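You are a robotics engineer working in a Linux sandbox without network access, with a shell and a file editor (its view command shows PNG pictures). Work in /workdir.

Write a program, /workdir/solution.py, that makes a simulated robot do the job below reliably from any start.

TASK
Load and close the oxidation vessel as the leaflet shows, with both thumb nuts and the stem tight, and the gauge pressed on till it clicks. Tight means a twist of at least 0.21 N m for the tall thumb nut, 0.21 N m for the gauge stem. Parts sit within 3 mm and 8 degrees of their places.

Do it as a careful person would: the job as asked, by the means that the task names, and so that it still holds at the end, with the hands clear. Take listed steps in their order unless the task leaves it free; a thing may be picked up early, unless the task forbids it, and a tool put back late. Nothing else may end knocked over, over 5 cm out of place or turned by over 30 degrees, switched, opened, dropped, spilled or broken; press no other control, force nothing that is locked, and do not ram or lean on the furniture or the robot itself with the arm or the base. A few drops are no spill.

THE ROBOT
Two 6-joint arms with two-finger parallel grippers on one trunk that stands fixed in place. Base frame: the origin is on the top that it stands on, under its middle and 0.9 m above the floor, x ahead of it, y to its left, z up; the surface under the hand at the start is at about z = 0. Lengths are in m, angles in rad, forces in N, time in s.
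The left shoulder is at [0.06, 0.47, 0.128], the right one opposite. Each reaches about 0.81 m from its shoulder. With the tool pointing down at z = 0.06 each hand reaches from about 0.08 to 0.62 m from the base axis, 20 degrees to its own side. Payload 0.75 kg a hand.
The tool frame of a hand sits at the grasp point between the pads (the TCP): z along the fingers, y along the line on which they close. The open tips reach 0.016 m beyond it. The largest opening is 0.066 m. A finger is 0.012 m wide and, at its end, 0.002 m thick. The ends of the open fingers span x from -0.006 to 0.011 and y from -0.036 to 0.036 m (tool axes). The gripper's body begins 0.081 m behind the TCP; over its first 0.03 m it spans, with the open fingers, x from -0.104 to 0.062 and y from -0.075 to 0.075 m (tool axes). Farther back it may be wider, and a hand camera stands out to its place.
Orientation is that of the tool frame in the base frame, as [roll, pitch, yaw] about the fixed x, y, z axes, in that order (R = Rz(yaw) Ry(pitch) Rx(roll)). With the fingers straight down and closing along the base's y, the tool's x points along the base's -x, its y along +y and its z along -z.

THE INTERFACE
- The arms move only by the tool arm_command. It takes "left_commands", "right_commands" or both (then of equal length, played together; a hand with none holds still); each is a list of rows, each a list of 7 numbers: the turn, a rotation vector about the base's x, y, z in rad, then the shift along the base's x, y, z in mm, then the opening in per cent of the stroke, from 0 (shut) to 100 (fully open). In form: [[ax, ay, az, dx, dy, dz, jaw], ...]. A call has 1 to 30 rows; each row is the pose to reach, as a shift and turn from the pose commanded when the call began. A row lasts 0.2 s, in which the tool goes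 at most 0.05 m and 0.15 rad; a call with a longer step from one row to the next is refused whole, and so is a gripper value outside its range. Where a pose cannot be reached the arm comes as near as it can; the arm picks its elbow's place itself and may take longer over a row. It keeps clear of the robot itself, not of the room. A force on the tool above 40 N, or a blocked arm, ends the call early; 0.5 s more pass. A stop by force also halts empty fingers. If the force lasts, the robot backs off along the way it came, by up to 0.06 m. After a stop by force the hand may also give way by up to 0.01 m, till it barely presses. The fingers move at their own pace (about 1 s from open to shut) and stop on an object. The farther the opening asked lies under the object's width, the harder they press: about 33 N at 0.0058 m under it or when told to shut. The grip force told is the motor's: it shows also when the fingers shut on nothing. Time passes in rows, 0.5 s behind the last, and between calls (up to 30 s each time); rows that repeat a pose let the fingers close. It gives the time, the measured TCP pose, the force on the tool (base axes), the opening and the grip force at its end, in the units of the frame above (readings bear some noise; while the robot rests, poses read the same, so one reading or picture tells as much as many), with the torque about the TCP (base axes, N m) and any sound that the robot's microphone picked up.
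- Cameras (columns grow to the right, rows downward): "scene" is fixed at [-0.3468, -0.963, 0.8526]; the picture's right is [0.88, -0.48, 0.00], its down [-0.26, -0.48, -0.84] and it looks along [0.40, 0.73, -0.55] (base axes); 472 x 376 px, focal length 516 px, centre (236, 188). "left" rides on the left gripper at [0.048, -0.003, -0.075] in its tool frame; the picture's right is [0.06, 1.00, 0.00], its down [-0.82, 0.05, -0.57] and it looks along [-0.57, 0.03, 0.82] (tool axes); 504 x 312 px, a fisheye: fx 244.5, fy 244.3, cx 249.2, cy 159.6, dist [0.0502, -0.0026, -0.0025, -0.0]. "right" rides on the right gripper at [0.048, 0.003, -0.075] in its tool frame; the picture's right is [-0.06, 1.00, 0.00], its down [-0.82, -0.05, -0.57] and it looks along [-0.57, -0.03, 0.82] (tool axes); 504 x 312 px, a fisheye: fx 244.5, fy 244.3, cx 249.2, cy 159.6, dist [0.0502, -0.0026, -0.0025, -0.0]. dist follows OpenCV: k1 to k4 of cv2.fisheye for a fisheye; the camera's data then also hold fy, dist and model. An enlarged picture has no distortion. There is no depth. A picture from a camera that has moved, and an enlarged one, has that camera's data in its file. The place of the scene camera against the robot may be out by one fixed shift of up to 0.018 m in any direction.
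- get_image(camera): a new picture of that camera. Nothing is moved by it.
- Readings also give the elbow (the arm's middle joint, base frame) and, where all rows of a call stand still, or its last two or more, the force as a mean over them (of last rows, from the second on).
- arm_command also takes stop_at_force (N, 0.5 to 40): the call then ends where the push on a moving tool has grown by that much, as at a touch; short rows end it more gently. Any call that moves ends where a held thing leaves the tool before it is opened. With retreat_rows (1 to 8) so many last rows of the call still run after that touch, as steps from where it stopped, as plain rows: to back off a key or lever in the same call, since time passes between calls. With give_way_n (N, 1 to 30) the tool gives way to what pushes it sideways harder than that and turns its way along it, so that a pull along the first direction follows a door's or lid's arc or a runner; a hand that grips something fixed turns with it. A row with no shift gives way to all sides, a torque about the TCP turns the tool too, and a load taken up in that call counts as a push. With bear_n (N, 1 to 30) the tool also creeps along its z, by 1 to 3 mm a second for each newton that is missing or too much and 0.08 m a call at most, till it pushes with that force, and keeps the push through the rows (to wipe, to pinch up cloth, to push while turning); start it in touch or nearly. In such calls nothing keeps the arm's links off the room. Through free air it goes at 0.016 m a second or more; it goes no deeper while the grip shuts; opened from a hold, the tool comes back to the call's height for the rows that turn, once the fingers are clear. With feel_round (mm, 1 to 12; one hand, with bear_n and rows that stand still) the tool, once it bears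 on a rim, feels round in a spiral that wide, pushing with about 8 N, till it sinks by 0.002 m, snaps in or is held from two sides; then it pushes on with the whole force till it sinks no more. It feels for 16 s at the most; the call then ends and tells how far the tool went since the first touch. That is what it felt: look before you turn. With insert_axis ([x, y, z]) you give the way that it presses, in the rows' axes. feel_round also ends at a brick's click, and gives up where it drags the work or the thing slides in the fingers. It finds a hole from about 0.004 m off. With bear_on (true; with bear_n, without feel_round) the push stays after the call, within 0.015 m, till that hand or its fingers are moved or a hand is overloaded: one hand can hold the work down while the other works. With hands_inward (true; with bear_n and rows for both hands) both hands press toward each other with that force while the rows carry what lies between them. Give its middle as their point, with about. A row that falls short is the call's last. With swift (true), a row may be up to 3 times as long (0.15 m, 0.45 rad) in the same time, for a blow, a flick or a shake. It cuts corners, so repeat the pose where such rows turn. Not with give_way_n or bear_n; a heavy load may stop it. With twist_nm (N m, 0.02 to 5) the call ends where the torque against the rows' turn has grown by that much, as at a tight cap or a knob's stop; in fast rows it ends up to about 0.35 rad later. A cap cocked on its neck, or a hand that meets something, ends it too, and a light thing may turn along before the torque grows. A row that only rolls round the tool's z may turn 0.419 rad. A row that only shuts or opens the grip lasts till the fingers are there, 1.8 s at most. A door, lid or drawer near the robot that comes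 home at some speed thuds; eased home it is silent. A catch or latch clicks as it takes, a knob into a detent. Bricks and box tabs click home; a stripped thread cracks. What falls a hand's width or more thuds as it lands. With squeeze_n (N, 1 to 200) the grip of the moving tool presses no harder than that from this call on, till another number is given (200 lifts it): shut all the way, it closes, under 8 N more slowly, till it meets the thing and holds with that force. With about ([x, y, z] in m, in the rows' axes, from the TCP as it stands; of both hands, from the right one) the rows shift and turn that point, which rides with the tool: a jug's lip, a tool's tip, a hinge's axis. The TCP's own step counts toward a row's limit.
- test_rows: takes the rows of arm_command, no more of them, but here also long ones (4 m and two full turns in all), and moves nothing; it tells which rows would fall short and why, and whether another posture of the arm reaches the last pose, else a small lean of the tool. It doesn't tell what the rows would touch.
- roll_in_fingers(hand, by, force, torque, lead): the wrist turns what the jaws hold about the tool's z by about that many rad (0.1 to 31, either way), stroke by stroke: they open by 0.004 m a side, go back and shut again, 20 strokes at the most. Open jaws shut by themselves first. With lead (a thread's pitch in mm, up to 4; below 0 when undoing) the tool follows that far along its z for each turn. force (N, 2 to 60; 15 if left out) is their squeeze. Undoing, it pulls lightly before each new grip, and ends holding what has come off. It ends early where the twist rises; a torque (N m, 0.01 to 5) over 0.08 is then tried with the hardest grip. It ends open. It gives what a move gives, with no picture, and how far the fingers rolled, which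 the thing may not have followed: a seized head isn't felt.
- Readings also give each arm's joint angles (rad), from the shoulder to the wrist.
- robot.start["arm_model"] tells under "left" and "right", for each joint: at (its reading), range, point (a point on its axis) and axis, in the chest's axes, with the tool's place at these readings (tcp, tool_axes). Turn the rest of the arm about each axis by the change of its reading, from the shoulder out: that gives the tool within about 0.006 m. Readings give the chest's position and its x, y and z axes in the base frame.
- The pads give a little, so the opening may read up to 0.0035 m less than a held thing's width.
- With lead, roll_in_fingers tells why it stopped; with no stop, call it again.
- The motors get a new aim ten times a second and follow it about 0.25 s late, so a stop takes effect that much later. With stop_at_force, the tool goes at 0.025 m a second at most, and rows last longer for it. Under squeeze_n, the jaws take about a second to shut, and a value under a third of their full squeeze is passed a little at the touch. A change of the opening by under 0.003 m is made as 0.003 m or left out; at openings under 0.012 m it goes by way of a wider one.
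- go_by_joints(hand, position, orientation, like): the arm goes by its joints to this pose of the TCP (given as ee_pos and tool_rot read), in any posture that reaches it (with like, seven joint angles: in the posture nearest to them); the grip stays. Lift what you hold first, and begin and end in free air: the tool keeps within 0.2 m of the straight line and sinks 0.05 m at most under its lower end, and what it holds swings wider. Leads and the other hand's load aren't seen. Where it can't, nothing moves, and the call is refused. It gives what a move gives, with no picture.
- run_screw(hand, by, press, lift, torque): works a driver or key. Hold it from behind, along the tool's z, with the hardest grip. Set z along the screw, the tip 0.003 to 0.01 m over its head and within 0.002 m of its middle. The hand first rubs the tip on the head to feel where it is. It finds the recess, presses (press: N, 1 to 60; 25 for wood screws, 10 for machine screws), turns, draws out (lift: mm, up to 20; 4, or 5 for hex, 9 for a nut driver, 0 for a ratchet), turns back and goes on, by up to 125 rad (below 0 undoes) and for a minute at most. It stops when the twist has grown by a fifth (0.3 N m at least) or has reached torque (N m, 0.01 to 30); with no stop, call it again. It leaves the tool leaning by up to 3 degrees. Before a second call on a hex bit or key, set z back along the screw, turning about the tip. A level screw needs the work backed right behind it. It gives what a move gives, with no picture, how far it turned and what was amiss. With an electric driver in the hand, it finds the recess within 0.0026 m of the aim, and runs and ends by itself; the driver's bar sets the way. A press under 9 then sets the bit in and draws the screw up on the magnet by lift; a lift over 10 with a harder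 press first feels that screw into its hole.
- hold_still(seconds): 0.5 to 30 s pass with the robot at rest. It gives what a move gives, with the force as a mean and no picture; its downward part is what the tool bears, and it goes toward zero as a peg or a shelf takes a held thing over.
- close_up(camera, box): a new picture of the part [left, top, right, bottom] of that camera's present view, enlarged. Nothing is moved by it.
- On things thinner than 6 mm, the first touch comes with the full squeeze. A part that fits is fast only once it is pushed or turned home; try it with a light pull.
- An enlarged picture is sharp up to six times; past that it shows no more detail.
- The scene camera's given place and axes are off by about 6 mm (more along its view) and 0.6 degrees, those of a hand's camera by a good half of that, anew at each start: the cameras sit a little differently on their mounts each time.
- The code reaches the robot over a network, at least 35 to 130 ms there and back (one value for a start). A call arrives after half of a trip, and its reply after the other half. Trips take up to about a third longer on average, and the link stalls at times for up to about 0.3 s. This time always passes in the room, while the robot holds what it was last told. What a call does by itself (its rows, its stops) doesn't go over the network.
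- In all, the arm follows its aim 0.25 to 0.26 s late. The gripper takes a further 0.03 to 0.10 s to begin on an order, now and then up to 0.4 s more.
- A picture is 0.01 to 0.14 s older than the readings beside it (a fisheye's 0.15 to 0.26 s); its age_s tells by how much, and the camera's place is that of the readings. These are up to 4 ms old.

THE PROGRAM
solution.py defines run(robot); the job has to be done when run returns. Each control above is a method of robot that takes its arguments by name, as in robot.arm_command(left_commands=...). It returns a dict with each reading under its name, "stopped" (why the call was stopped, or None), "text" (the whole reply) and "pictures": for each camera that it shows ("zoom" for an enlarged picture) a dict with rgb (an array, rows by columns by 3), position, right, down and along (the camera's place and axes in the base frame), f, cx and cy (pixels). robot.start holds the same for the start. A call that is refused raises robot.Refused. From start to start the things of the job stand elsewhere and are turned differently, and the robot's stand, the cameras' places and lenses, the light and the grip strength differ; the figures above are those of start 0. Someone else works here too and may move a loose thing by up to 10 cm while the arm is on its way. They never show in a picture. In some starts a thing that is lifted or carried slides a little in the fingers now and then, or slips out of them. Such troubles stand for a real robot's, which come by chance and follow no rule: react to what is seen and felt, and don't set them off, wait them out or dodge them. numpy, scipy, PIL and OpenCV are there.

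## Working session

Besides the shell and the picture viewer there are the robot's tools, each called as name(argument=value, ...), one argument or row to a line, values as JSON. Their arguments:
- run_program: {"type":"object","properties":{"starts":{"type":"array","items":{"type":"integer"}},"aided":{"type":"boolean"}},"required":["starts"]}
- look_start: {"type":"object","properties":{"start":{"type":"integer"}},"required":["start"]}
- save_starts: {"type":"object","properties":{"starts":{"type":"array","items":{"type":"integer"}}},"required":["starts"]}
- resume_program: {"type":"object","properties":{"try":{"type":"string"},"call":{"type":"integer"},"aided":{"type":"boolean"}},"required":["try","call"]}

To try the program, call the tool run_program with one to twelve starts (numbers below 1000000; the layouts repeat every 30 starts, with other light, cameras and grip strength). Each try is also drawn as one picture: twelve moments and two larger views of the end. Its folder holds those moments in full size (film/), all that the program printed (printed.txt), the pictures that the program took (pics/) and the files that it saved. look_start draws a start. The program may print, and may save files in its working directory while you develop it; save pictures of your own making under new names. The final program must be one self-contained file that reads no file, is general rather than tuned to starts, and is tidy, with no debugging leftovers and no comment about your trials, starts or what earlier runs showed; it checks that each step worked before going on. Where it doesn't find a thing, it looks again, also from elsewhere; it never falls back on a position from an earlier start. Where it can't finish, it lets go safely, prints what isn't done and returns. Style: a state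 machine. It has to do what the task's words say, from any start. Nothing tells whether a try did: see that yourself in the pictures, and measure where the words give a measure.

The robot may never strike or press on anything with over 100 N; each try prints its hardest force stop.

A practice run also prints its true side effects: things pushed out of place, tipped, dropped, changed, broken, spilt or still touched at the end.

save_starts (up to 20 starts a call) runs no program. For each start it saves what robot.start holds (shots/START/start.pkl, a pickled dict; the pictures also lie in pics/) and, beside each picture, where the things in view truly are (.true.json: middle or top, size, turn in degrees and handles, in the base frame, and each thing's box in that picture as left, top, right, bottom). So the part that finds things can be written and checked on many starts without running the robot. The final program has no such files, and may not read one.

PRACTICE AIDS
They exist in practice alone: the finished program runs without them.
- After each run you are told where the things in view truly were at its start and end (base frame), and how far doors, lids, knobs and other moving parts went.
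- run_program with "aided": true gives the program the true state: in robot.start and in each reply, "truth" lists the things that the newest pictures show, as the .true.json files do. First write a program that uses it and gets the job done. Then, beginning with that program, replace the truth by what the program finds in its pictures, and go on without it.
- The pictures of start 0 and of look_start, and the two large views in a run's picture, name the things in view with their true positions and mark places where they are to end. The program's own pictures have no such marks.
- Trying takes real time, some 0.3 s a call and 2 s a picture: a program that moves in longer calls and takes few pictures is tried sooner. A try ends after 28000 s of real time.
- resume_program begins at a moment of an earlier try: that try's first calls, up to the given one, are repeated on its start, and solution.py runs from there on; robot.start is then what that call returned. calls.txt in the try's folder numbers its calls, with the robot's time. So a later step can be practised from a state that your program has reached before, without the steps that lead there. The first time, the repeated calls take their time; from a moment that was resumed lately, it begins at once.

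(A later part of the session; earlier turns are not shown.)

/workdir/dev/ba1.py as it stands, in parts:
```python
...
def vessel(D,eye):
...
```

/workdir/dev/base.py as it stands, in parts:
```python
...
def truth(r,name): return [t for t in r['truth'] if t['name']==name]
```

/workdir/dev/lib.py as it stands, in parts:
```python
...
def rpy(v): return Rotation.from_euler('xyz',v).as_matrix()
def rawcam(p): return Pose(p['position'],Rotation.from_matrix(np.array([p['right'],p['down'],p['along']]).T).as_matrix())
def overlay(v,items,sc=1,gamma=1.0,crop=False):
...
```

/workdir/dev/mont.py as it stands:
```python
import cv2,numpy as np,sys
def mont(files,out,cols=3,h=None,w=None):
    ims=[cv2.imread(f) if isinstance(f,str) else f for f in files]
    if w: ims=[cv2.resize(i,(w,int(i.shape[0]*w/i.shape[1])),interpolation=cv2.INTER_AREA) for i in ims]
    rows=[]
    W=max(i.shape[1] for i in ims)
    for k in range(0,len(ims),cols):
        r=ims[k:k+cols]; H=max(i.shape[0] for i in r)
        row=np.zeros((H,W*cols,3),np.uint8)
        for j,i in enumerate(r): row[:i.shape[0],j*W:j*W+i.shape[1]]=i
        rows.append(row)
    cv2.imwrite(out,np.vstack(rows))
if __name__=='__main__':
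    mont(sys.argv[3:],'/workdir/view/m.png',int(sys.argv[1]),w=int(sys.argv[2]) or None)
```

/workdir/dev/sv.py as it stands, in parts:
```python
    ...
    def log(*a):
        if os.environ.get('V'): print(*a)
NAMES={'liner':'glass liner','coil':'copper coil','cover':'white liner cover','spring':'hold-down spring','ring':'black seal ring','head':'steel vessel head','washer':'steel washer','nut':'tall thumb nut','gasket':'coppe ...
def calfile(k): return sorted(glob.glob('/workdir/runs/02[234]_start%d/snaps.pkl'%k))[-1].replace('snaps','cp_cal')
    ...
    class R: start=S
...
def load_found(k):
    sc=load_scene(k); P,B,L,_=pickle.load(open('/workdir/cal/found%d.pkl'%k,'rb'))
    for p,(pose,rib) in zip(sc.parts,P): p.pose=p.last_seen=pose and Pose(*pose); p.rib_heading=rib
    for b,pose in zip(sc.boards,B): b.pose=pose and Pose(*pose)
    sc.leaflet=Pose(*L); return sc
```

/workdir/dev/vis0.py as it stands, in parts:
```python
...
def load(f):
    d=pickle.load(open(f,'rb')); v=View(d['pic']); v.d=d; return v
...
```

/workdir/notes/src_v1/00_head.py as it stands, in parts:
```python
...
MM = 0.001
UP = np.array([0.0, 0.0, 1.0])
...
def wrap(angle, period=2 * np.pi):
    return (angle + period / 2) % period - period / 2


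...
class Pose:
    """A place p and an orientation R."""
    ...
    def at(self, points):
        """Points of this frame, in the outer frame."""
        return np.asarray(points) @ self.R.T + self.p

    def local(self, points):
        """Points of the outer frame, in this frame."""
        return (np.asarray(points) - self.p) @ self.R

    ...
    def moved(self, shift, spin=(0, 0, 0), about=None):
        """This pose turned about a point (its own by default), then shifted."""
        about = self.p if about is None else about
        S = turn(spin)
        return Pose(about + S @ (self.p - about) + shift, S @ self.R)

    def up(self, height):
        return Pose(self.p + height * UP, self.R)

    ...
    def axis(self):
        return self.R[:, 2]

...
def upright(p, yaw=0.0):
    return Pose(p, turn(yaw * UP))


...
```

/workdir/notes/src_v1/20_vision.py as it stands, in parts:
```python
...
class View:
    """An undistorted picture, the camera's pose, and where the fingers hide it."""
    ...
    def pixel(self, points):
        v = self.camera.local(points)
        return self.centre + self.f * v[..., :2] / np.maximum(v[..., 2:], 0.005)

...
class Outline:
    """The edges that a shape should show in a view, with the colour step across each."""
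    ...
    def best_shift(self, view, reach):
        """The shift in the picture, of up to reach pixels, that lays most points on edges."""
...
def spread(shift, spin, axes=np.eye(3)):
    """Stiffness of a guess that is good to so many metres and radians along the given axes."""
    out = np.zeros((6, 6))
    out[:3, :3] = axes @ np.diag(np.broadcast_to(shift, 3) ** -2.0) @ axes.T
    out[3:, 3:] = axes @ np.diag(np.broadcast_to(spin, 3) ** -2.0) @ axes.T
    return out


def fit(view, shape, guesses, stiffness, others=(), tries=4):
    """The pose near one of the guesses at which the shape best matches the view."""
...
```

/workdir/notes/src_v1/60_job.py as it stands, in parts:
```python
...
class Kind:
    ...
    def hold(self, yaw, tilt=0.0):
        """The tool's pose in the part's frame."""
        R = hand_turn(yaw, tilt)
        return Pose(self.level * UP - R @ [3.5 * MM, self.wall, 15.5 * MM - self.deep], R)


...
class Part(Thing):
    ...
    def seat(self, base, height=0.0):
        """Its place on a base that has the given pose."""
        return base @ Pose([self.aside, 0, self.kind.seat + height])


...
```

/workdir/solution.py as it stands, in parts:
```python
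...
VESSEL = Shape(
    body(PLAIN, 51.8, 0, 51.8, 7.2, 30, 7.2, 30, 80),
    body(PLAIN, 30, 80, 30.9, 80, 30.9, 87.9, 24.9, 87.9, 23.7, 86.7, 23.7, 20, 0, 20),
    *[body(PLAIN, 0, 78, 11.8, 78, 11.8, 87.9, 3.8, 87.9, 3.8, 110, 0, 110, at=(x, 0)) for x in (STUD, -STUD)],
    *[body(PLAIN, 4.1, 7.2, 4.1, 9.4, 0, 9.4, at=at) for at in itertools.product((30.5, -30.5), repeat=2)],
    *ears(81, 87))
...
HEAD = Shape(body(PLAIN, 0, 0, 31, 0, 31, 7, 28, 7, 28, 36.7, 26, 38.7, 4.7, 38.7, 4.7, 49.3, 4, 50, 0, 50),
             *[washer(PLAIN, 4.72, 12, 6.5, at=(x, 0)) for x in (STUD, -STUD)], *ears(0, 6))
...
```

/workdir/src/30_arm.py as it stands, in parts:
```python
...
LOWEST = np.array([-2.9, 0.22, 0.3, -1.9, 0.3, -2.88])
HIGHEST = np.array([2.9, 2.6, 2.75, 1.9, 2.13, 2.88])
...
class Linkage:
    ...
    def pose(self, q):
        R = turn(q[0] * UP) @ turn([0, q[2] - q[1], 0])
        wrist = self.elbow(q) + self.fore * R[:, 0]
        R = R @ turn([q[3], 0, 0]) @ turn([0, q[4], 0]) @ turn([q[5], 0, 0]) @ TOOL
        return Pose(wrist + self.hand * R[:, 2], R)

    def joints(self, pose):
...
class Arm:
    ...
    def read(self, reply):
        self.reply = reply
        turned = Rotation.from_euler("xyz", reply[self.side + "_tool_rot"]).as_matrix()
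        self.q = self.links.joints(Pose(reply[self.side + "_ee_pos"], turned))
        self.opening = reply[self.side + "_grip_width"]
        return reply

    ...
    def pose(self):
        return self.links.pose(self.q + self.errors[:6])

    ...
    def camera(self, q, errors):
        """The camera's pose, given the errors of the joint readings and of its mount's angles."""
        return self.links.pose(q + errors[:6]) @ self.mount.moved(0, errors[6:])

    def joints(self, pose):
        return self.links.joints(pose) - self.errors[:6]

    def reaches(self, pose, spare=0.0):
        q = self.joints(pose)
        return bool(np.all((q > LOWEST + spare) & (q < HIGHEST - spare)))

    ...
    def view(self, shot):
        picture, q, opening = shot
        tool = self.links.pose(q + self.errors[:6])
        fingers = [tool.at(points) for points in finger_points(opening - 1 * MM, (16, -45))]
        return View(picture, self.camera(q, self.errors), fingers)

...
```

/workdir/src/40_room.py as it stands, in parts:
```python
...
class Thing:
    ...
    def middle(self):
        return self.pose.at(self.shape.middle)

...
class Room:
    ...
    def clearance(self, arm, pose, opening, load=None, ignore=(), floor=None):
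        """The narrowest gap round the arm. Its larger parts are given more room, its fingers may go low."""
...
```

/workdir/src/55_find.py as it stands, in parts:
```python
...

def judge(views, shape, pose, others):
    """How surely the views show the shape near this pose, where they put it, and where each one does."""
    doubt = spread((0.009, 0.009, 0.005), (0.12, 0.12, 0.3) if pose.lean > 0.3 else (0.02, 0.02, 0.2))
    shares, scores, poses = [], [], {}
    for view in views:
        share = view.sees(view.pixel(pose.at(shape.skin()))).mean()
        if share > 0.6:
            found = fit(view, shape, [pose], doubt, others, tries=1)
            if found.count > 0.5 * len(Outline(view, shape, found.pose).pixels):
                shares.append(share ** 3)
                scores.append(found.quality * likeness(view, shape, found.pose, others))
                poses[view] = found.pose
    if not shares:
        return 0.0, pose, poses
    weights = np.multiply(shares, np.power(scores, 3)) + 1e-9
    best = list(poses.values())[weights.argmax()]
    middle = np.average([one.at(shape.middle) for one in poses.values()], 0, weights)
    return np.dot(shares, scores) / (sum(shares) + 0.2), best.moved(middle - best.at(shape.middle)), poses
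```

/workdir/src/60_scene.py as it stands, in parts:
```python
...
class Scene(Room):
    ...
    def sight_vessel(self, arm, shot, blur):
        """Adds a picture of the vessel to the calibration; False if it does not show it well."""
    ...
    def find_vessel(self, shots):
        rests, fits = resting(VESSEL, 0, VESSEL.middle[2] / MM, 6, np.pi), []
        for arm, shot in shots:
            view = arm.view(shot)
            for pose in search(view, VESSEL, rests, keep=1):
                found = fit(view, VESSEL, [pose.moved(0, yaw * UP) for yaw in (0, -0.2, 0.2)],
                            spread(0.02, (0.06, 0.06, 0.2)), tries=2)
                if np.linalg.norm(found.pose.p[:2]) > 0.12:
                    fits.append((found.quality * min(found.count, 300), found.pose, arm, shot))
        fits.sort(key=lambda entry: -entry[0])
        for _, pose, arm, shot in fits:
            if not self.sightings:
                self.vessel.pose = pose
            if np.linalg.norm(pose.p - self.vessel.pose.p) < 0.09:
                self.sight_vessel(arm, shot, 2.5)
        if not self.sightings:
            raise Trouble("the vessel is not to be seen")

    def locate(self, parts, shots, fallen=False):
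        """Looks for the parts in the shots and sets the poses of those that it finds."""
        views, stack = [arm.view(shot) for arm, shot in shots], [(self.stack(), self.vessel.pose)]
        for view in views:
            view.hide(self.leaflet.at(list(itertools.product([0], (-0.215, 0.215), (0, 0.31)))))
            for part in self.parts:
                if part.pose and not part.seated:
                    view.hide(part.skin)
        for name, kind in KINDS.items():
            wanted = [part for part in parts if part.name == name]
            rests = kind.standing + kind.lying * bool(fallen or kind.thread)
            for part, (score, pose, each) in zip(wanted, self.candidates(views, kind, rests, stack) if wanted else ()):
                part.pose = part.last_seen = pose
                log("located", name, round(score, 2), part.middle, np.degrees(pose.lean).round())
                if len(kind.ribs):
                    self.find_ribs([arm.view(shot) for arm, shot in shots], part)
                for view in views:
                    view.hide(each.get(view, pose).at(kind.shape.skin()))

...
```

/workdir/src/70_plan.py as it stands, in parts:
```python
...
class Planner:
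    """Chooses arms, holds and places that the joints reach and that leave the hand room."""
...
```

```bash
cd /workdir; cat > /tmp/t1.py <<'EOF'
exec(open('/workdir/dev/sv.py').read())
for k in range(30):
    sc=load_found(k); pl=Planner(sc); s=''
    if k==0: a=sc.arms[0]; print(a.links.upper,a.links.fore,a.links.hand,a.links.shoulder, pickle.load(open(calfile(k),'rb'))[1]['arm_model']['left']['range'])
    for p in sc.parts: p.pose=p.seat()
    for i in (8,9,11,12):
        p=sc.parts[i]; best=[]
        for a in sc.arms:
            t=p.pose.up(p.kind.entry-p.kind.seat+.004)@p.kind.hold(0); q=a.joints(t)
            best.append((np.linalg.norm((t.p-a.links.shoulder)[:2]),q[2],q[4],a.side[0]))
        b=min(best); s+=' | %s %s d%.3f el%.2f wp%.2f'%(p.name,b[3],*b[:3])
    print(k,sc.vessel.pose.p[:2].round(3),s)
EOF
python3 /tmp/t1.py
```

```text
0.30589843085573354 0.3000052499540633 0.19973650142124752 [0.0599 0.47   0.128 ] [[-3.05433, 3.05433], [-1.81514, 1.22173], [0.0, 0.0], [0.03491, 3.10669], [-3.05433, 3.05433], [-1.8326, 2.19911], [-3.05433, 3.05433]]
0 [ 0.24  -0.027]  | nut l d0.470 el1.05 wp1.50 | nut r d0.422 el1.31 wp1.42 | stem r d0.479 el0.81 wp1.70 | gauge r d0.482 el0.67 wp1.81
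1 [ 0.24 -0.03]  | nut l d0.473 el1.04 wp1.49 | nut r d0.419 el1.32 wp1.42 | stem r d0.476 el0.84 wp1.70 | gauge r d0.479 el0.69 wp1.81
2 [0.286 0.02 ]  | nut l d0.449 el1.17 wp1.45 | nut r d0.484 el0.98 wp1.47 | stem l d0.503 el0.61 wp1.76 | gauge l d0.501 el0.48 wp1.87
3 [ 0.339 -0.03 ]  | nut l d0.519 el0.71 wp1.64 | nut r d0.470 el1.06 wp1.48 | stem r d0.521 el0.41 wp1.85 | gauge r d0.524 el0.00 wp2.09
4 [0.291 0.021]  | nut l d0.450 el1.17 wp1.45 | nut r d0.488 el0.93 wp1.55 | stem l d0.505 el0.60 wp1.77 | gauge l d0.502 el0.47 wp1.88
5 [ 0.337 -0.031]  | nut l d0.518 el0.73 wp1.59 | nut r d0.469 el1.06 wp1.51 | stem r d0.520 el0.43 wp1.87 | gauge r d0.523 el0.01 wp2.12
6 [ 0.338 -0.03 ]  | nut r d0.557 el0.18 wp1.89 | nut r d0.490 el0.93 wp1.56 | stem r d0.521 el0.41 wp1.87 | gauge r d0.523 el0.00 wp2.12
7 [0.341 0.071]  | nut l d0.439 el1.23 wp1.45 | nut l d0.539 el0.52 wp1.73 | stem l d0.487 el0.76 wp1.73 | gauge l d0.485 el0.65 wp1.83
8 [ 0.344 -0.026]  | nut l d0.518 el0.72 wp1.63 | nut r d0.476 el1.01 wp1.53 | stem r d0.527 el0.31 wp1.93 | gauge r d0.530 el-0.01 wp2.12
9 [0.188 0.021]  | nut l d0.407 el1.37 wp1.41 | nut r d0.448 el1.18 wp1.43 | stem l d0.466 el0.90 wp1.68 | gauge l d0.464 el0.81 wp1.77
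10 [ 0.34  -0.031]  | nut l d0.520 el0.70 wp1.65 | nut r d0.470 el1.07 wp1.46 | stem r d0.522 el0.42 wp1.83 | gauge r d0.524 el0.02 wp2.07
11 [ 0.338 -0.028]  | nut l d0.517 el0.73 wp1.63 | nut r d0.471 el1.05 wp1.51 | stem r d0.522 el0.39 wp1.88 | gauge r d0.525 el-0.00 wp2.11
12 [0.291 0.022]  | nut l d0.449 el1.17 wp1.45 | nut r d0.489 el0.94 wp1.55 | stem l d0.503 el0.62 wp1.77 | gauge l d0.501 el0.48 wp1.88
13 [0.238 0.071]  | nut l d0.380 el1.50 wp1.33 | nut l d0.494 el0.91 wp1.52 | stem l d0.436 el1.08 wp1.57 | gauge l d0.434 el1.00 wp1.65
14 [ 0.332 -0.029]  | nut l d0.514 el0.76 wp1.57 | nut r d0.468 el1.06 wp1.48 | stem r d0.519 el0.43 wp1.84 | gauge r d0.522 el-0.01 wp2.10
15 [0.342 0.072]  | nut l d0.438 el1.22 wp1.45 | nut l d0.540 el0.49 wp1.74 | stem l d0.488 el0.74 wp1.73 | gauge l d0.485 el0.63 wp1.83
16 [ 0.285 -0.031]  | nut l d0.493 el0.90 wp1.56 | nut r d0.440 el1.23 wp1.37 | stem r d0.494 el0.70 wp1.67 | gauge r d0.497 el0.53 wp1.80
17 [0.288 0.024]  | nut l d0.446 el1.18 wp1.44 | nut r d0.490 el0.93 wp1.53 | stem l d0.500 el0.64 wp1.75 | gauge l d0.498 el0.51 wp1.85
18 [0.29  0.119]  | nut l d0.369 el1.54 wp1.35 | nut l d0.472 el1.04 wp1.50 | stem l d0.419 el1.17 wp1.57 | gauge l d0.416 el1.09 wp1.66
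19 [0.291 0.223]  | nut l d0.296 el1.81 wp1.33 | nut l d0.385 el1.47 wp1.37 | stem l d0.338 el1.51 wp1.51 | gauge l d0.335 el1.44 wp1.59
20 [ 0.338 -0.032]  | nut l d0.520 el0.70 wp1.64 | nut r d0.468 el1.07 wp1.48 | stem r d0.520 el0.44 wp1.84 | gauge r d0.522 el0.01 wp2.10
21 [0.284 0.023]  | nut l d0.445 el1.19 wp1.42 | nut r d0.486 el0.96 wp1.51 | stem l d0.500 el0.65 wp1.73 | gauge l d0.497 el0.52 wp1.83
22 [0.252 0.07 ]  | nut l d0.388 el1.46 wp1.40 | nut l d0.501 el0.86 wp1.60 | stem l d0.444 el1.04 wp1.65 | gauge l d0.441 el0.95 wp1.73
23 [0.338 0.068]  | nut l d0.439 el1.22 wp1.44 | nut l d0.540 el0.50 wp1.73 | stem l d0.488 el0.75 wp1.72 | gauge l d0.485 el0.64 wp1.82
24 [ 0.34  -0.032]  | nut l d0.521 el0.69 wp1.65 | nut r d0.469 el1.06 wp1.48 | stem r d0.520 el0.42 wp1.84 | gauge r d0.523 el-0.00 wp2.09
25 [0.294 0.025]  | nut l d0.448 el1.18 wp1.44 | nut r d0.493 el0.92 wp1.59 | stem l d0.502 el0.62 wp1.76 | gauge l d0.499 el0.49 wp1.86
26 [0.239 0.022]  | nut l d0.425 el1.29 wp1.42 | nut r d0.467 el1.06 wp1.52 | stem l d0.482 el0.79 wp1.71 | gauge l d0.479 el0.69 wp1.80
27 [0.345 0.067]  | nut l d0.445 el1.20 wp1.47 | nut l d0.545 el0.44 wp1.78 | stem l d0.493 el0.71 wp1.76 | gauge l d0.491 el0.59 wp1.86
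28 [0.278 0.02 ]  | nut l d0.444 el1.20 wp1.39 | nut r d0.481 el0.99 wp1.49 | stem l d0.499 el0.65 wp1.71 | gauge l d0.497 el0.53 wp1.81
29 [0.341 0.07 ]  | nut l d0.439 el1.23 wp1.46 | nut l d0.540 el0.50 wp1.75 | stem l d0.488 el0.75 wp1.75 | gauge l d0.486 el0.64 wp1.84
```

```bash
cd /workdir; cat > /tmp/t1.py <<'EOF'
exec(open('/workdir/dev/sv.py').read())
for k in range(30):
    sc=load_found(k); T=sc.truth
    nm=[n for n in T if 'vessel' in n and 'head' not in n][0]; t=T[nm][0]
    print(k,sc.vessel.pose.p[:2].round(3),'yaw %.0f'%np.degrees(sc.vessel.pose.yaw),'true',t['centre'][:2],t['yaw'],'| nuts',[(p.middle[:2].round(2).tolist(),round(np.degrees(np.arctan2(p.pose.axis[1],p.pose.axis[0])))) for p in [sc.parts[i] for i in (8,9,11)]])
EOF
python3 /tmp/t1.py
```

```text
Traceback (most recent call last):
  File "/tmp/t1.py", line 4, in <module>
    nm=[n for n in T if 'vessel' in n and 'head' not in n][0]; t=T[nm][0]
       ~~~~~~~~~~~~~~~~~~~~~~~~~~~~~~~~~~~~~~~~~~~~~~~~~~~^^^
IndexError: list index out of range
```

```bash
cd /workdir; cat > /tmp/t1.py <<'EOF'
exec(open('/workdir/dev/sv.py').read())
for k in range(30):
    sc=load_found(k); T=sc.truth
    if k==0: print(list(T))
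    print(k,sc.vessel.pose.p[:2].round(3),'yaw %.0f'%np.degrees(sc.vessel.pose.yaw),'| nuts',[(p.middle[:2].round(2).tolist(),round(np.degrees(np.arctan2(p.pose.axis[1],p.pose.axis[0])))) for p in [sc.parts[i] for i in (8,9,11)]])
EOF
python3 /tmp/t1.py
```

```text
['glass liner', 'copper coil', 'white liner cover', 'hold-down spring', 'black seal ring', 'steel vessel head', 'steel washer', 'copper gasket', 'tall thumb nut', 'gauge stem', 'pressure gauge', 'steel ball pot', 'rib board', 'computer mouse', 'leaflet', 'peg board']
0 [ 0.24  -0.027] yaw 90 | nuts [([0.33, -0.04], -176), ([0.08, -0.04], 84), ([0.33, -0.19], -125)]
1 [ 0.24 -0.03] yaw 90 | nuts [([0.11, -0.08], -137), ([0.05, -0.22], 81), ([0.39, 0.0], 80)]
2 [0.286 0.02 ] yaw 90 | nuts [([0.23, -0.07], 149), ([0.12, -0.17], 151), ([0.05, -0.1], 138)]
3 [ 0.339 -0.03 ] yaw 90 | nuts [([0.43, -0.2], -151), ([0.46, -0.09], 130), ([0.36, -0.17], -104)]
4 [0.291 0.021] yaw 91 | nuts [([0.22, -0.31], 14), ([0.1, 0.15], 12), ([0.4, -0.09], -18)]
5 [ 0.337 -0.031] yaw 91 | nuts [([0.31, -0.37], -18), ([0.4, 0.05], 8), ([0.26, -0.04], 62)]
6 [ 0.338 -0.03 ] yaw 1 | nuts [([0.42, -0.3], -15), ([0.19, -0.26], -142), ([0.31, 0.06], -118)]
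7 [0.341 0.071] yaw 89 | nuts [([0.36, -0.04], 36), ([0.23, 0.09], -29), ([0.42, 0.09], -92)]
8 [ 0.344 -0.026] yaw 90 | nuts [([0.45, -0.08], 156), ([0.38, 0.07], 121), ([0.39, -0.16], 3)]
9 [0.188 0.021] yaw 89 | nuts [([0.12, -0.21], 91), ([0.25, -0.31], -47), ([0.28, -0.06], 60)]
10 [ 0.34  -0.031] yaw 89 | nuts [([0.37, -0.12], -88), ([0.46, -0.05], 27), ([0.44, -0.19], 158)]
11 [ 0.338 -0.028] yaw 90 | nuts [([0.37, -0.2], -102), ([0.16, -0.13], 18), ([0.27, -0.41], -177)]
12 [0.291 0.022] yaw 91 | nuts [([0.16, 0.06], -34), ([0.18, -0.02], -21), ([0.33, 0.1], -25)]
13 [0.238 0.071] yaw 91 | nuts [([0.31, 0.12], 110), ([0.25, -0.05], -136), ([0.14, 0.02], 173)]
14 [ 0.332 -0.029] yaw 90 | nuts [([0.49, -0.28], 92), ([0.43, -0.03], 101), ([0.28, -0.1], 101)]
15 [0.342 0.072] yaw 90 | nuts [([0.34, -0.07], -85), ([0.18, -0.09], 166), ([0.43, -0.17], 74)]
16 [ 0.285 -0.031] yaw 89 | nuts [([0.41, -0.08], 93), ([0.17, -0.33], 151), ([0.25, -0.41], 155)]
17 [0.288 0.024] yaw 90 | nuts [([0.07, -0.3], -115), ([0.07, -0.13], -18), ([0.34, -0.05], 160)]
18 [0.29  0.119] yaw 90 | nuts [([0.29, -0.11], -57), ([0.39, 0.05], 171), ([0.09, 0.06], 114)]
19 [0.291 0.223] yaw 90 | nuts [([0.39, 0.16], -18), ([0.32, 0.14], -25), ([0.41, 0.25], -64)]
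20 [ 0.338 -0.032] yaw 90 | nuts [([0.16, -0.33], -11), ([0.24, -0.08], 110), ([0.34, -0.18], -72)]
21 [0.284 0.023] yaw 90 | nuts [([0.35, -0.11], 75), ([0.36, 0.06], -76), ([0.24, -0.04], -1)]
22 [0.252 0.07 ] yaw 91 | nuts [([0.13, -0.24], -31), ([0.11, -0.01], 180), ([0.3, 0.02], 53)]
23 [0.338 0.068] yaw 90 | nuts [([0.12, 0.09], -14), ([0.25, 0.08], -107), ([0.45, -0.15], -133)]
24 [ 0.34  -0.032] yaw 90 | nuts [([0.34, -0.26], -150), ([0.34, -0.39], 132), ([0.42, -0.15], 111)]
25 [0.294 0.025] yaw 91 | nuts [([0.13, -0.12], -27), ([0.19, -0.25], 174), ([0.33, -0.03], -155)]
26 [0.239 0.022] yaw 90 | nuts [([0.17, -0.06], 151), ([0.15, -0.35], 107), ([0.29, -0.27], -5)]
27 [0.345 0.067] yaw 89 | nuts [([0.42, 0.14], -104), ([0.33, 0.16], 155), ([0.25, 0.06], -100)]
28 [0.278 0.02 ] yaw 90 | nuts [([0.4, -0.13], -154), ([0.12, -0.18], -70), ([0.39, 0.21], -45)]
29 [0.341 0.07 ] yaw 90 | nuts [([0.43, 0.21], -144), ([0.35, 0.16], 162), ([0.38, -0.07], 171)]
```

```bash
cd /workdir; cat > /tmp/t1.py <<'EOF'
exec(open('/workdir/dev/sv.py').read())
ims=[]
for k in map(int,sys.argv[1:]):
    sc=load_found(k)
    best=sorted(sc.shots,key=lambda s:np.linalg.norm(s[0].view(s[1]).pixel(sc.vessel.middle)-[252,200]))[:2]
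    for a,s in best:
        v=a.view(s); ims.append(overlay(v,[(VESSEL,sc.vessel.pose)]+[(p.shape,p.pose) for p in sc.parts if np.linalg.norm(v.pixel(p.middle)-252)<330]))
mont(ims,'/workdir/view/m.png',2,w=504)
EOF
python3 /tmp/t1.py 6 1
```

```text
(no output)
```

View /workdir/view/m.png

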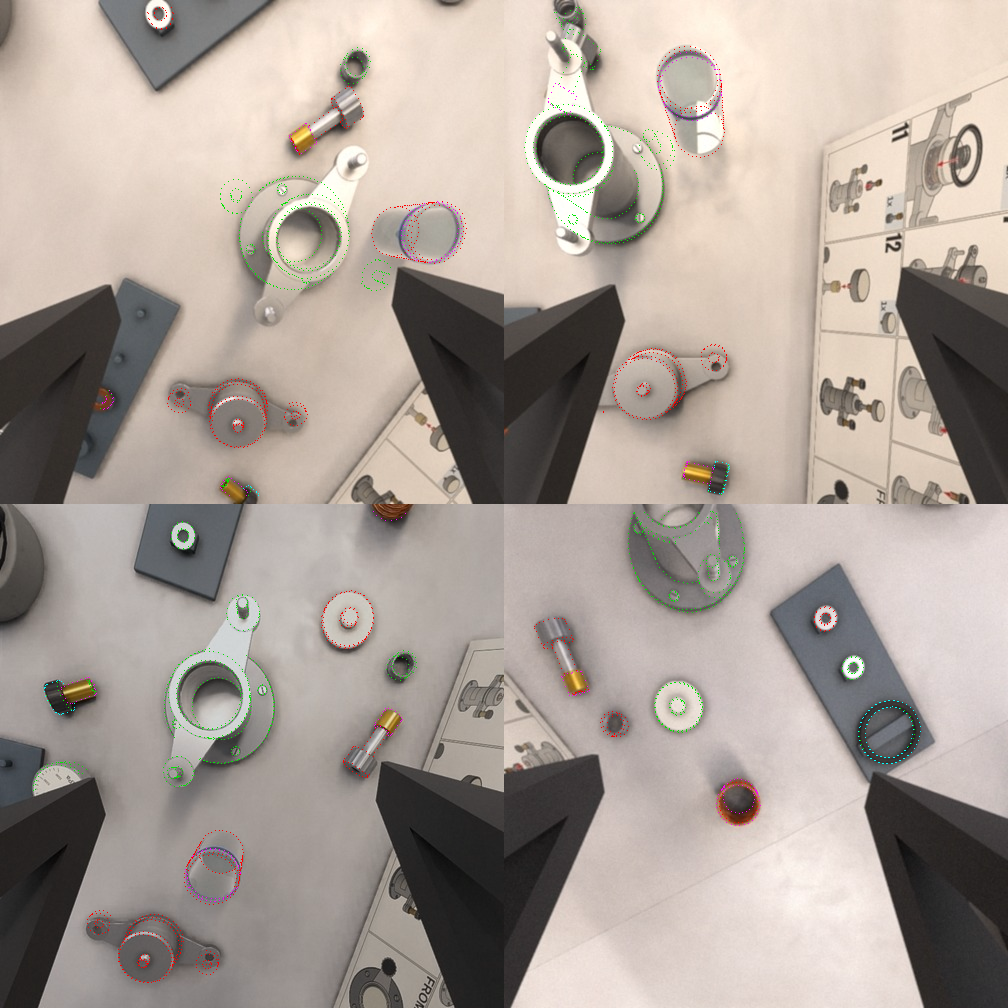

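```bash
cd /workdir; python3 - <<'EOF'
import re
f='src/55_find.py'; s=open(f).read()
s=s.replace('''def judge(views, shape, pose, others):''','''def true_heading(shape, poses):
    """The heading at which a two-eared shape best matches the views, given where each one shows it."""
    yaws = np.arange(0, np.pi, 0.05)
    scores = [sum(Outline(view, shape, pose @ upright([0, 0, 0], yaw - pose.yaw), (), 6.0).best_shift(view, 3)[1]
                  for view, pose in poses.items()) for yaw in yaws]
    return yaws[np.argmax(scores)]


def judge(views, shape, pose, others):''')
open(f,'w').write(s)
f='src/60_scene.py'; s=open(f).read()
s=s.replace('''                found = fit(view, VESSEL, [pose.moved(0, yaw * UP) for yaw in (0, -0.2, 0.2)],
                            spread(0.02, (0.06, 0.06, 0.2)), tries=2)
                if np.linalg.norm(found.pose.p[:2]) > 0.12:
                    fits.append((found.quality * min(found.count, 300), found.pose, arm, shot))
        fits.sort(key=lambda entry: -entry[0])
        for _, pose, arm, shot in fits:
            if not self.sightings:
                self.vessel.pose = pose
            if np.linalg.norm(pose.p - self.vessel.pose.p) < 0.09:
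                self.sight_vessel(arm, shot, 2.5)
''','''                found = fit(view, VESSEL, [pose], spread(0.02, (0.06, 0.06, 0.2)), tries=2)
                if found.count > 100 and np.linalg.norm(found.pose.p[:2]) > 0.12:
                    fits.append((found.quality * min(found.count, 300), found.pose, view, arm, shot))
        fits.sort(key=lambda entry: -entry[0])
        for _, pose, _, arm, shot in fits:
            if not self.sightings:
                same = {view: other for _, other, view, _, _ in fits if np.linalg.norm(other.p - pose.p) < 0.09}
                self.vessel.pose = pose @ upright([0, 0, 0], true_heading(VESSEL, same) - pose.yaw)
            if np.linalg.norm(pose.p - self.vessel.pose.p) < 0.09:
                self.sight_vessel(arm, shot, 2.5)
''')
s=s.replace('''                part.pose = part.last_seen = pose
                log("located"''','''                if name == "head":
                    pose = upright(pose.p, true_heading(HEAD, each))
                part.pose = part.last_seen = pose
                log("located"''')
open(f,'w').write(s)
EOF
cat > /tmp/t1.py <<'EOF'
exec(open('/workdir/dev/sv.py').read())
for k in range(int(sys.argv[1]),30,2):
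    sc=load_found(k); old=sc.vessel.pose; t=time.time()
    olde=[a.errors for a in sc.arms]
    for a in sc.arms: a.errors=np.zeros(9)
    sc.vessel.pose=None; sc.find_vessel(sc.shots); v=sc.vessel.pose; n=[sum(s[0] is a for s in sc.sightings) for a in sc.arms]; t=time.time()-t
    for a,e in zip(sc.arms,olde): a.errors=e
    sc.vessel.pose=old; h=sc.parts[5]; h.pose=None; sc.locate([h],sc.shots); tr=sc.truth[NAMES['head']][0]
    print(k,'vessel',((v.p-old.p)*1000).round(),'yaw %.0f'%np.degrees(v.yaw),n,'%.1fs'%t,'head dyaw %.1f'%np.degrees(wrap(h.pose.yaw-np.radians(tr['yaw']),np.pi)),tr['yaw'],flush=True)
EOF
export OMP_NUM_THREADS=1 OPENBLAS_NUM_THREADS=1; (python3 /tmp/t1.py 0 > /tmp/p0.txt 2>&1 & python3 /tmp/t1.py 1 > /tmp/p1.txt 2>&1; wait); cat /tmp/p0.txt /tmp/p1.txt | sort -n
```

```text
0 vessel [4. 2. 0.] yaw 89 [0, 1] 5.0s head dyaw 0.7 48.0
1 vessel [ 4. -4.  0.] yaw 91 [1, 1] 5.8s head dyaw 1.5 10.0
2 vessel [-2.  2.  0.] yaw 90 [2, 2] 6.3s head dyaw 0.0 -117.0
3 vessel [3. 4. 0.] yaw 89 [0, 2] 6.1s head dyaw -1.0 1.0
4 vessel [-5.  5.  0.] yaw 90 [1, 2] 6.6s head dyaw -1.0 -73.0
5 vessel [ 4. -3.  0.] yaw 91 [2, 2] 6.5s head dyaw 2.2 58.0
6 vessel [5. 3. 0.] yaw 91 [2, 1] 6.5s head dyaw -0.5 12.0
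7 vessel [-8.  9.  0.] yaw 90 [1, 2] 6.5s head dyaw -0.7 101.0
8 vessel [1. 6. 0.] yaw 90 [2, 3] 6.7s head dyaw -1.0 -136.0
9 vessel [7. 9. 0.] yaw 86 [0, 1] 5.8s head dyaw -0.3 6.0
10 vessel [-4.  8.  0.] yaw 90 [1, 3] 6.8s head dyaw -1.8 39.0
11 vessel [ 9. -5.  0.] yaw 89 [0, 2] 6.0s head dyaw -0.5 -42.0
12 vessel [-0. -3.  0.] yaw 90 [2, 2] 7.2s head dyaw 0.9 -158.0
13 vessel [23. -1.  0.] yaw 86 [0, 1] 6.7s head dyaw 2.4 -85.0
14 vessel [11. -1.  0.] yaw 89 [0, 2] 5.3s head dyaw 1.3 -104.0
15 vessel [-0.  3.  0.] yaw 90 [2, 2] 6.7s head dyaw 1.8 -93.0
16 vessel [0. 3. 0.] yaw 89 [1, 2] 6.3s head dyaw -0.1 86.0
17 vessel [-4. -1.  0.] yaw 91 [1, 2] 6.3s head dyaw -1.7 -121.0
18 vessel [-2.  3.  0.] yaw 90 [3, 2] 7.8s head dyaw -0.6 -39.0
19 vessel [8. 8. 0.] yaw 92 [3, 0] 6.6s head dyaw 0.4 -126.0
20 vessel [2. 0. 0.] yaw 90 [2, 2] 7.1s head dyaw 1.5 93.0
21 vessel [ 1. -0.  0.] yaw 90 [2, 2] 7.0s head dyaw -2.0 -72.0
22 vessel [-5. -4.  0.] yaw 91 [1, 1] 6.7s head dyaw 0.2 143.0
23 vessel [-3.  3.  0.] yaw 90 [0, 2] 7.1s head dyaw -0.3 -131.0
24 vessel [1. 2. 0.] yaw 90 [2, 2] 6.7s head dyaw -0.2 89.0
25 vessel [-0. -4.  0.] yaw 91 [1, 2] 6.2s head dyaw 0.5 -86.0
26 vessel [ 2. -2.  0.] yaw 90 [1, 1] 5.9s head dyaw 0.7 -89.0
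27 vessel [-3.  5.  0.] yaw 89 [2, 2] 6.2s head dyaw -1.8 -55.0
28 vessel [ 6. -0.  0.] yaw 90 [1, 2] 6.0s head dyaw 0.4 97.0
29 vessel [2. 2. 0.] yaw 90 [2, 2] 6.8s head dyaw -0.6 -125.0
```

```bash
cd /workdir; cat > /tmp/t1.py <<'EOF'
exec(open('/workdir/dev/sv.py').read())
for k,i in ((0,9),(1,8),(5,11),(7,11),(12,11),(13,8),(13,11),(14,9),(14,11),(20,9),(21,9),(21,11),(22,9),(22,11),(25,11)):
    sc=load_found(k); pl=Planner(sc)
    for p in sc.parts[:i]: p.pose=p.seat(); p.seated=True
    p=sc.parts[i]; low=p.pose.R.T@-UP; print(k,p.name,'rel vessel',((p.middle-sc.vessel.pose.p)*1000).round(),'head %.0f'%np.degrees(np.arctan2(p.pose.axis[1],p.pose.axis[0])))
    for arm in sc.arms:
        s=''
        for side in (1,-1):
            for slant in (-45,-30,-15,0,15,30,45):
                tilt=side*(p.pose.lean-np.radians(slant)); tool=p.pose@p.kind.hold(np.arctan2(low[1],low[0])+np.pi*(tilt>0),tilt)
                if not arm.reaches(tool) or not arm.reaches(tool.moved(-.06*tool.axis)):
                    q=arm.joints(tool); s+='  j%d'%np.argmin(np.minimum(q-LOWEST,HIGHEST-q))
                else: s+=' %3d'%(1000*min(sc.clearance(arm,tool.moved(-.06*t*tool.axis),p.kind.width+p.kind.room,None,[p]) for t in(0,.3,1)))
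            s+=' |'
        print('   ',arm.side[0],s)
EOF
python3 /tmp/t1.py
```

```text
0 nut rel vessel [-160.  -12.   13.] head 84
    l   j2  j2 -24 -29 -29 -23  j4 |  j2  j5  j5  j5  j5 -22  j3 |
    r   j3  j4  j5  j5  j5  j5  j5 |  j3  j4 -25 -29 -29 -22  j4 |
1 nut rel vessel [-129.  -46.   12.] head -137
    l  -19  -9  -6  -4  j2  j2  j2 | -20  -1  -4  -4  j2  j2  j2 |
    r  -19  -9  -6  -4  -4  -4  -1 | -20  -1  -4  -4  -4  -4   0 |
5 stem rel vessel [-73. -10.  11.] head 62
    l   j2  j2  j1 -18 -19 -21 -13 |  j2  j2 -19 -18 -20 -20 -12 |
    r   j3  j5  j5  j5  j5  j2  j2 |  j3  -7 -19 -18 -20  j2  j2 |
7 stem rel vessel [75. 21. 11.] head -92
    l  -12 -14 -20 -19  j1  j2  j2 | -11 -14 -20 -19  j1  j2  j2 |
    r   j2  j2  j2  j2  j2 -14 -10 |  j2  j2  j2  j2  j2 -14 -11 |
12 stem rel vessel [36. 81. 12.] head -25
    l  -10 -20 -16 -19 -13  j5  j2 | -11 -20 -15 -18 -12  j1  j2 |
    r   j2  j2  j2  j2  j2  j2  j2 |  j2  j2  j2  j2  j2  j2  j2 |
13 nut rel vessel [72. 52. 12.] head 110
    l   j4 -18 -18 -18  -9  j4  j3 |  j5  j5  j5 -18  -9  j4  j3 |
    r  -17 -18  j2  j2  j2  j2  j2 | -17 -17  j2  j2  j2  j2  j2 |
13 stem rel vessel [-98. -53.  12.] head 173
    l  -28 -17  -7  -4 -23 -39 -41 | -27 -16   0 -26 -26 -43 -48 |
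    r  -28 -17  -7  -4 -23 -54 -71 | -27 -16   0 -26 -26 -60 -66 |
14 nut rel vessel [95.  2. 11.] head 101
    l   j2  j2  j2  j2 -14  -9  -8 |  j2  j2  j2  j2 -13  -9  -8 |
    r    4  -7 -15  j2  j2  j2  j2 |   5  -7 -15  j2  j2  j2  j2 |
14 stem rel vessel [-48. -74.  12.] head 101
    l   j2  j2  j2  j2 -20 -21  j4 |  j2  j2  j2  j5  j5 -20  j4 |
    r   -2 -10  -8 -17 -20 -21  j4 |  -3 -10  -9 -17 -21 -20  j1 |
20 nut rel vessel [-94. -52.  12.] head 110
    l   j2  j2  j2  -6  -6  -3  j4 |  j2  j2  j2  j5  j5  j5  j4 |
    r   -7  -6  -8  -6  -6  -3  j4 |  -8  -6  -8  -6  -6  -3  j1 |
21 nut rel vessel [75. 40. 11.] head -76
    l   -9 -10 -18 -21  j5  j2  j2 | -10  -9 -18 -21  j1  j2  j2 |
    r   j2  j2  j2  j2 -21 -18  -7 |  j2  j2  j2  j2 -21 -17  -6 |
21 stem rel vessel [-44. -62.  12.] head -1
    l  -17  -5 -16 -18 -19  j2  j2 |  -3  -3 -17 -18  j1  j2  j2 |
    r  -17  -5 -16 -18 -19 -20 -10 |  -3  -3 -17 -18 -18 -19 -11 |
22 nut rel vessel [-142.  -78.   13.] head 180
    l  -21  -7   1 -13 -31 -74 -52 | -20  14 -17 -30 -33 -72 -48 |
    r  -21  -7   1 -13 -31 -74 -52 | -20  14 -17 -30 -33 -72 -48 |
22 stem rel vessel [ 49. -48.  12.] head 53
    l   j1 -18 -18 -19 -21  -9  -1 |  j1 -19 -19 -19 -21  -8  -2 |
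    r   j4 -18  j5  j5  j2  j2  j4 |  j4 -19 -19 -19  j2  j2  j4 |
25 stem rel vessel [ 39. -56.  12.] head -155
    l   j1  j1 -17 -18 -21 -10  j1 |  j1 -20 -18 -18 -21 -10  j1 |
    r   j2  j1 -17 -18 -21 -10  -3 |  j2  j1 -18 -18 -21 -10 -10 |
```

```bash
cd /workdir; cat dev/hand.py | head -40; ls runs | head -60 | tr '\n' ' '
```

```text
exec(open('/workdir/dev/lib.py').read())
ims=[]
for j in(0,1):
    d=pickle.load(open(f'/workdir/runs/009_start3/hand{j}.pkl','rb')); v=View(d['pic'],rawcam(d['pic'])); r=d['r']; T=Pose(r['left_ee_pos'],rpy(r['left_tool_rot']))
    im=cv2.resize((255*(v.rgb[:,:,::-1]/255.)**.5).astype(np.uint8),None,fx=1.5,fy=1.5,interpolation=cv2.INTER_CUBIC)
    for a in range(-120,81,20):
        for z in range(20,-221,-20):
            p=tuple(((v.pixel(T.at(np.array([a,0,z] if j==0 else [0,a,z])*MM))+.5)*1.5).astype(int).tolist())
            cv2.circle(im,p,3 if a%100==0 and z%100==0 else 1,(0,0,255) if a==0 else (0,255,0),-1)
    ims.append(im)
mont(ims,'/workdir/view/m.png',2)
ims=[]
for i in(0,1,8,10):
    S=pickle.load(open(f'/workdir/shots/{i}/start.pkl','rb')); p=S['pictures']['scene']; v=View(p,rawcam(p)); im=p['rgb'][:,:,::-1].copy()
    for x in(0,-.05,-.1,-.15):
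        for z in np.arange(0,.8,.05): cv2.circle(im,tuple(v.pixel(np.array([x,0,z])).astype(int).tolist()),1,(0,0,255) if x==0 else (0,255,0),-1)
    for a in np.arange(0,6.28,.3): cv2.circle(im,tuple(v.pixel(np.array([.05*np.cos(a),.05*np.sin(a),0])).astype(int).tolist()),1,(0,255,255),-1)
    t=[t for t in json.load(open(f'/workdir/shots/{i}/pics/000_scene.true.json'))['things'] if t['name']=='leaflet'][0]; L=upright([*t['centre'][:2],0],np.radians(t['yaw']))
    for a in(-.21,.21):
        for b,z in((-.0965,0),(.0965,0),(0,.265)): cv2.circle(im,tuple(v.pixel(L.at([a,b,z])).astype(int).tolist()),2,(255,0,255),-1)
    ims.append(im)
mont(ims,'/workdir/view/m2.png',4)
003_start0 004_start0 005_start0 006_start0 007_start0 008_start0 008_start1 008_start7 009_start3 009_start7 010_start0 011_start2 011_start4 011_start5 012_start2 013_start4 014_start4 015_start4 016_start0 017_start0 017_start4 018_start0 018_start4 019_start0 019_start4 020_start0 020_start4 021_start0 021_start1 021_start4 022_start0 022_start1 022_start10 022_start11 022_start2 022_start3 022_start4 022_start5 022_start6 022_start7 022_start8 022_start9 023_start12 023_start13 023_start14 023_start15 023_start16 023_start17 023_start18 023_start19 023_start7 023_start8 024_start20 024_start21 024_start22 024_start23 024_start24 024_start25 024_start26 024_start27 
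```

```bash
cd /workdir; cat > /tmp/t2.py <<'EOF'
exec(open('/workdir/dev/lib.py').read())
ims=[]
for j in(0,1):
    d=pickle.load(open(f'/workdir/runs/009_start3/hand{j}.pkl','rb')); v=View(d['pic'],rawcam(d['pic'])); r=d['r']; T=Pose(r['left_ee_pos'],rpy(r['left_tool_rot']))
    print(r['left_grip_width'], T.local(v.camera.p))
    im=cv2.resize((255*(v.rgb[:,:,::-1]/255.)**.5).astype(np.uint8),None,fx=1.5,fy=1.5,interpolation=cv2.INTER_CUBIC)
    for a in range(-120,81,20):
        for z in range(20,-221,-20):
            p=tuple(((v.pixel(T.at(np.array([a,0,z] if j==0 else [0,a,z])*MM))+.5)*1.5).astype(int).tolist())
            cv2.circle(im,p,3 if a%100==0 and z%100==0 else 1,(0,0,255) if a==0 else (0,255,0),-1)
    ims.append(im)
mont(ims,'/workdir/view/m.png',2,w=756)
EOF
python3 /tmp/t2.py
```

```text
0.0656 [ 0.0054 -0.3307 -0.0844]
0.0656 [ 0.2346 -0.2345 -0.0889]
```

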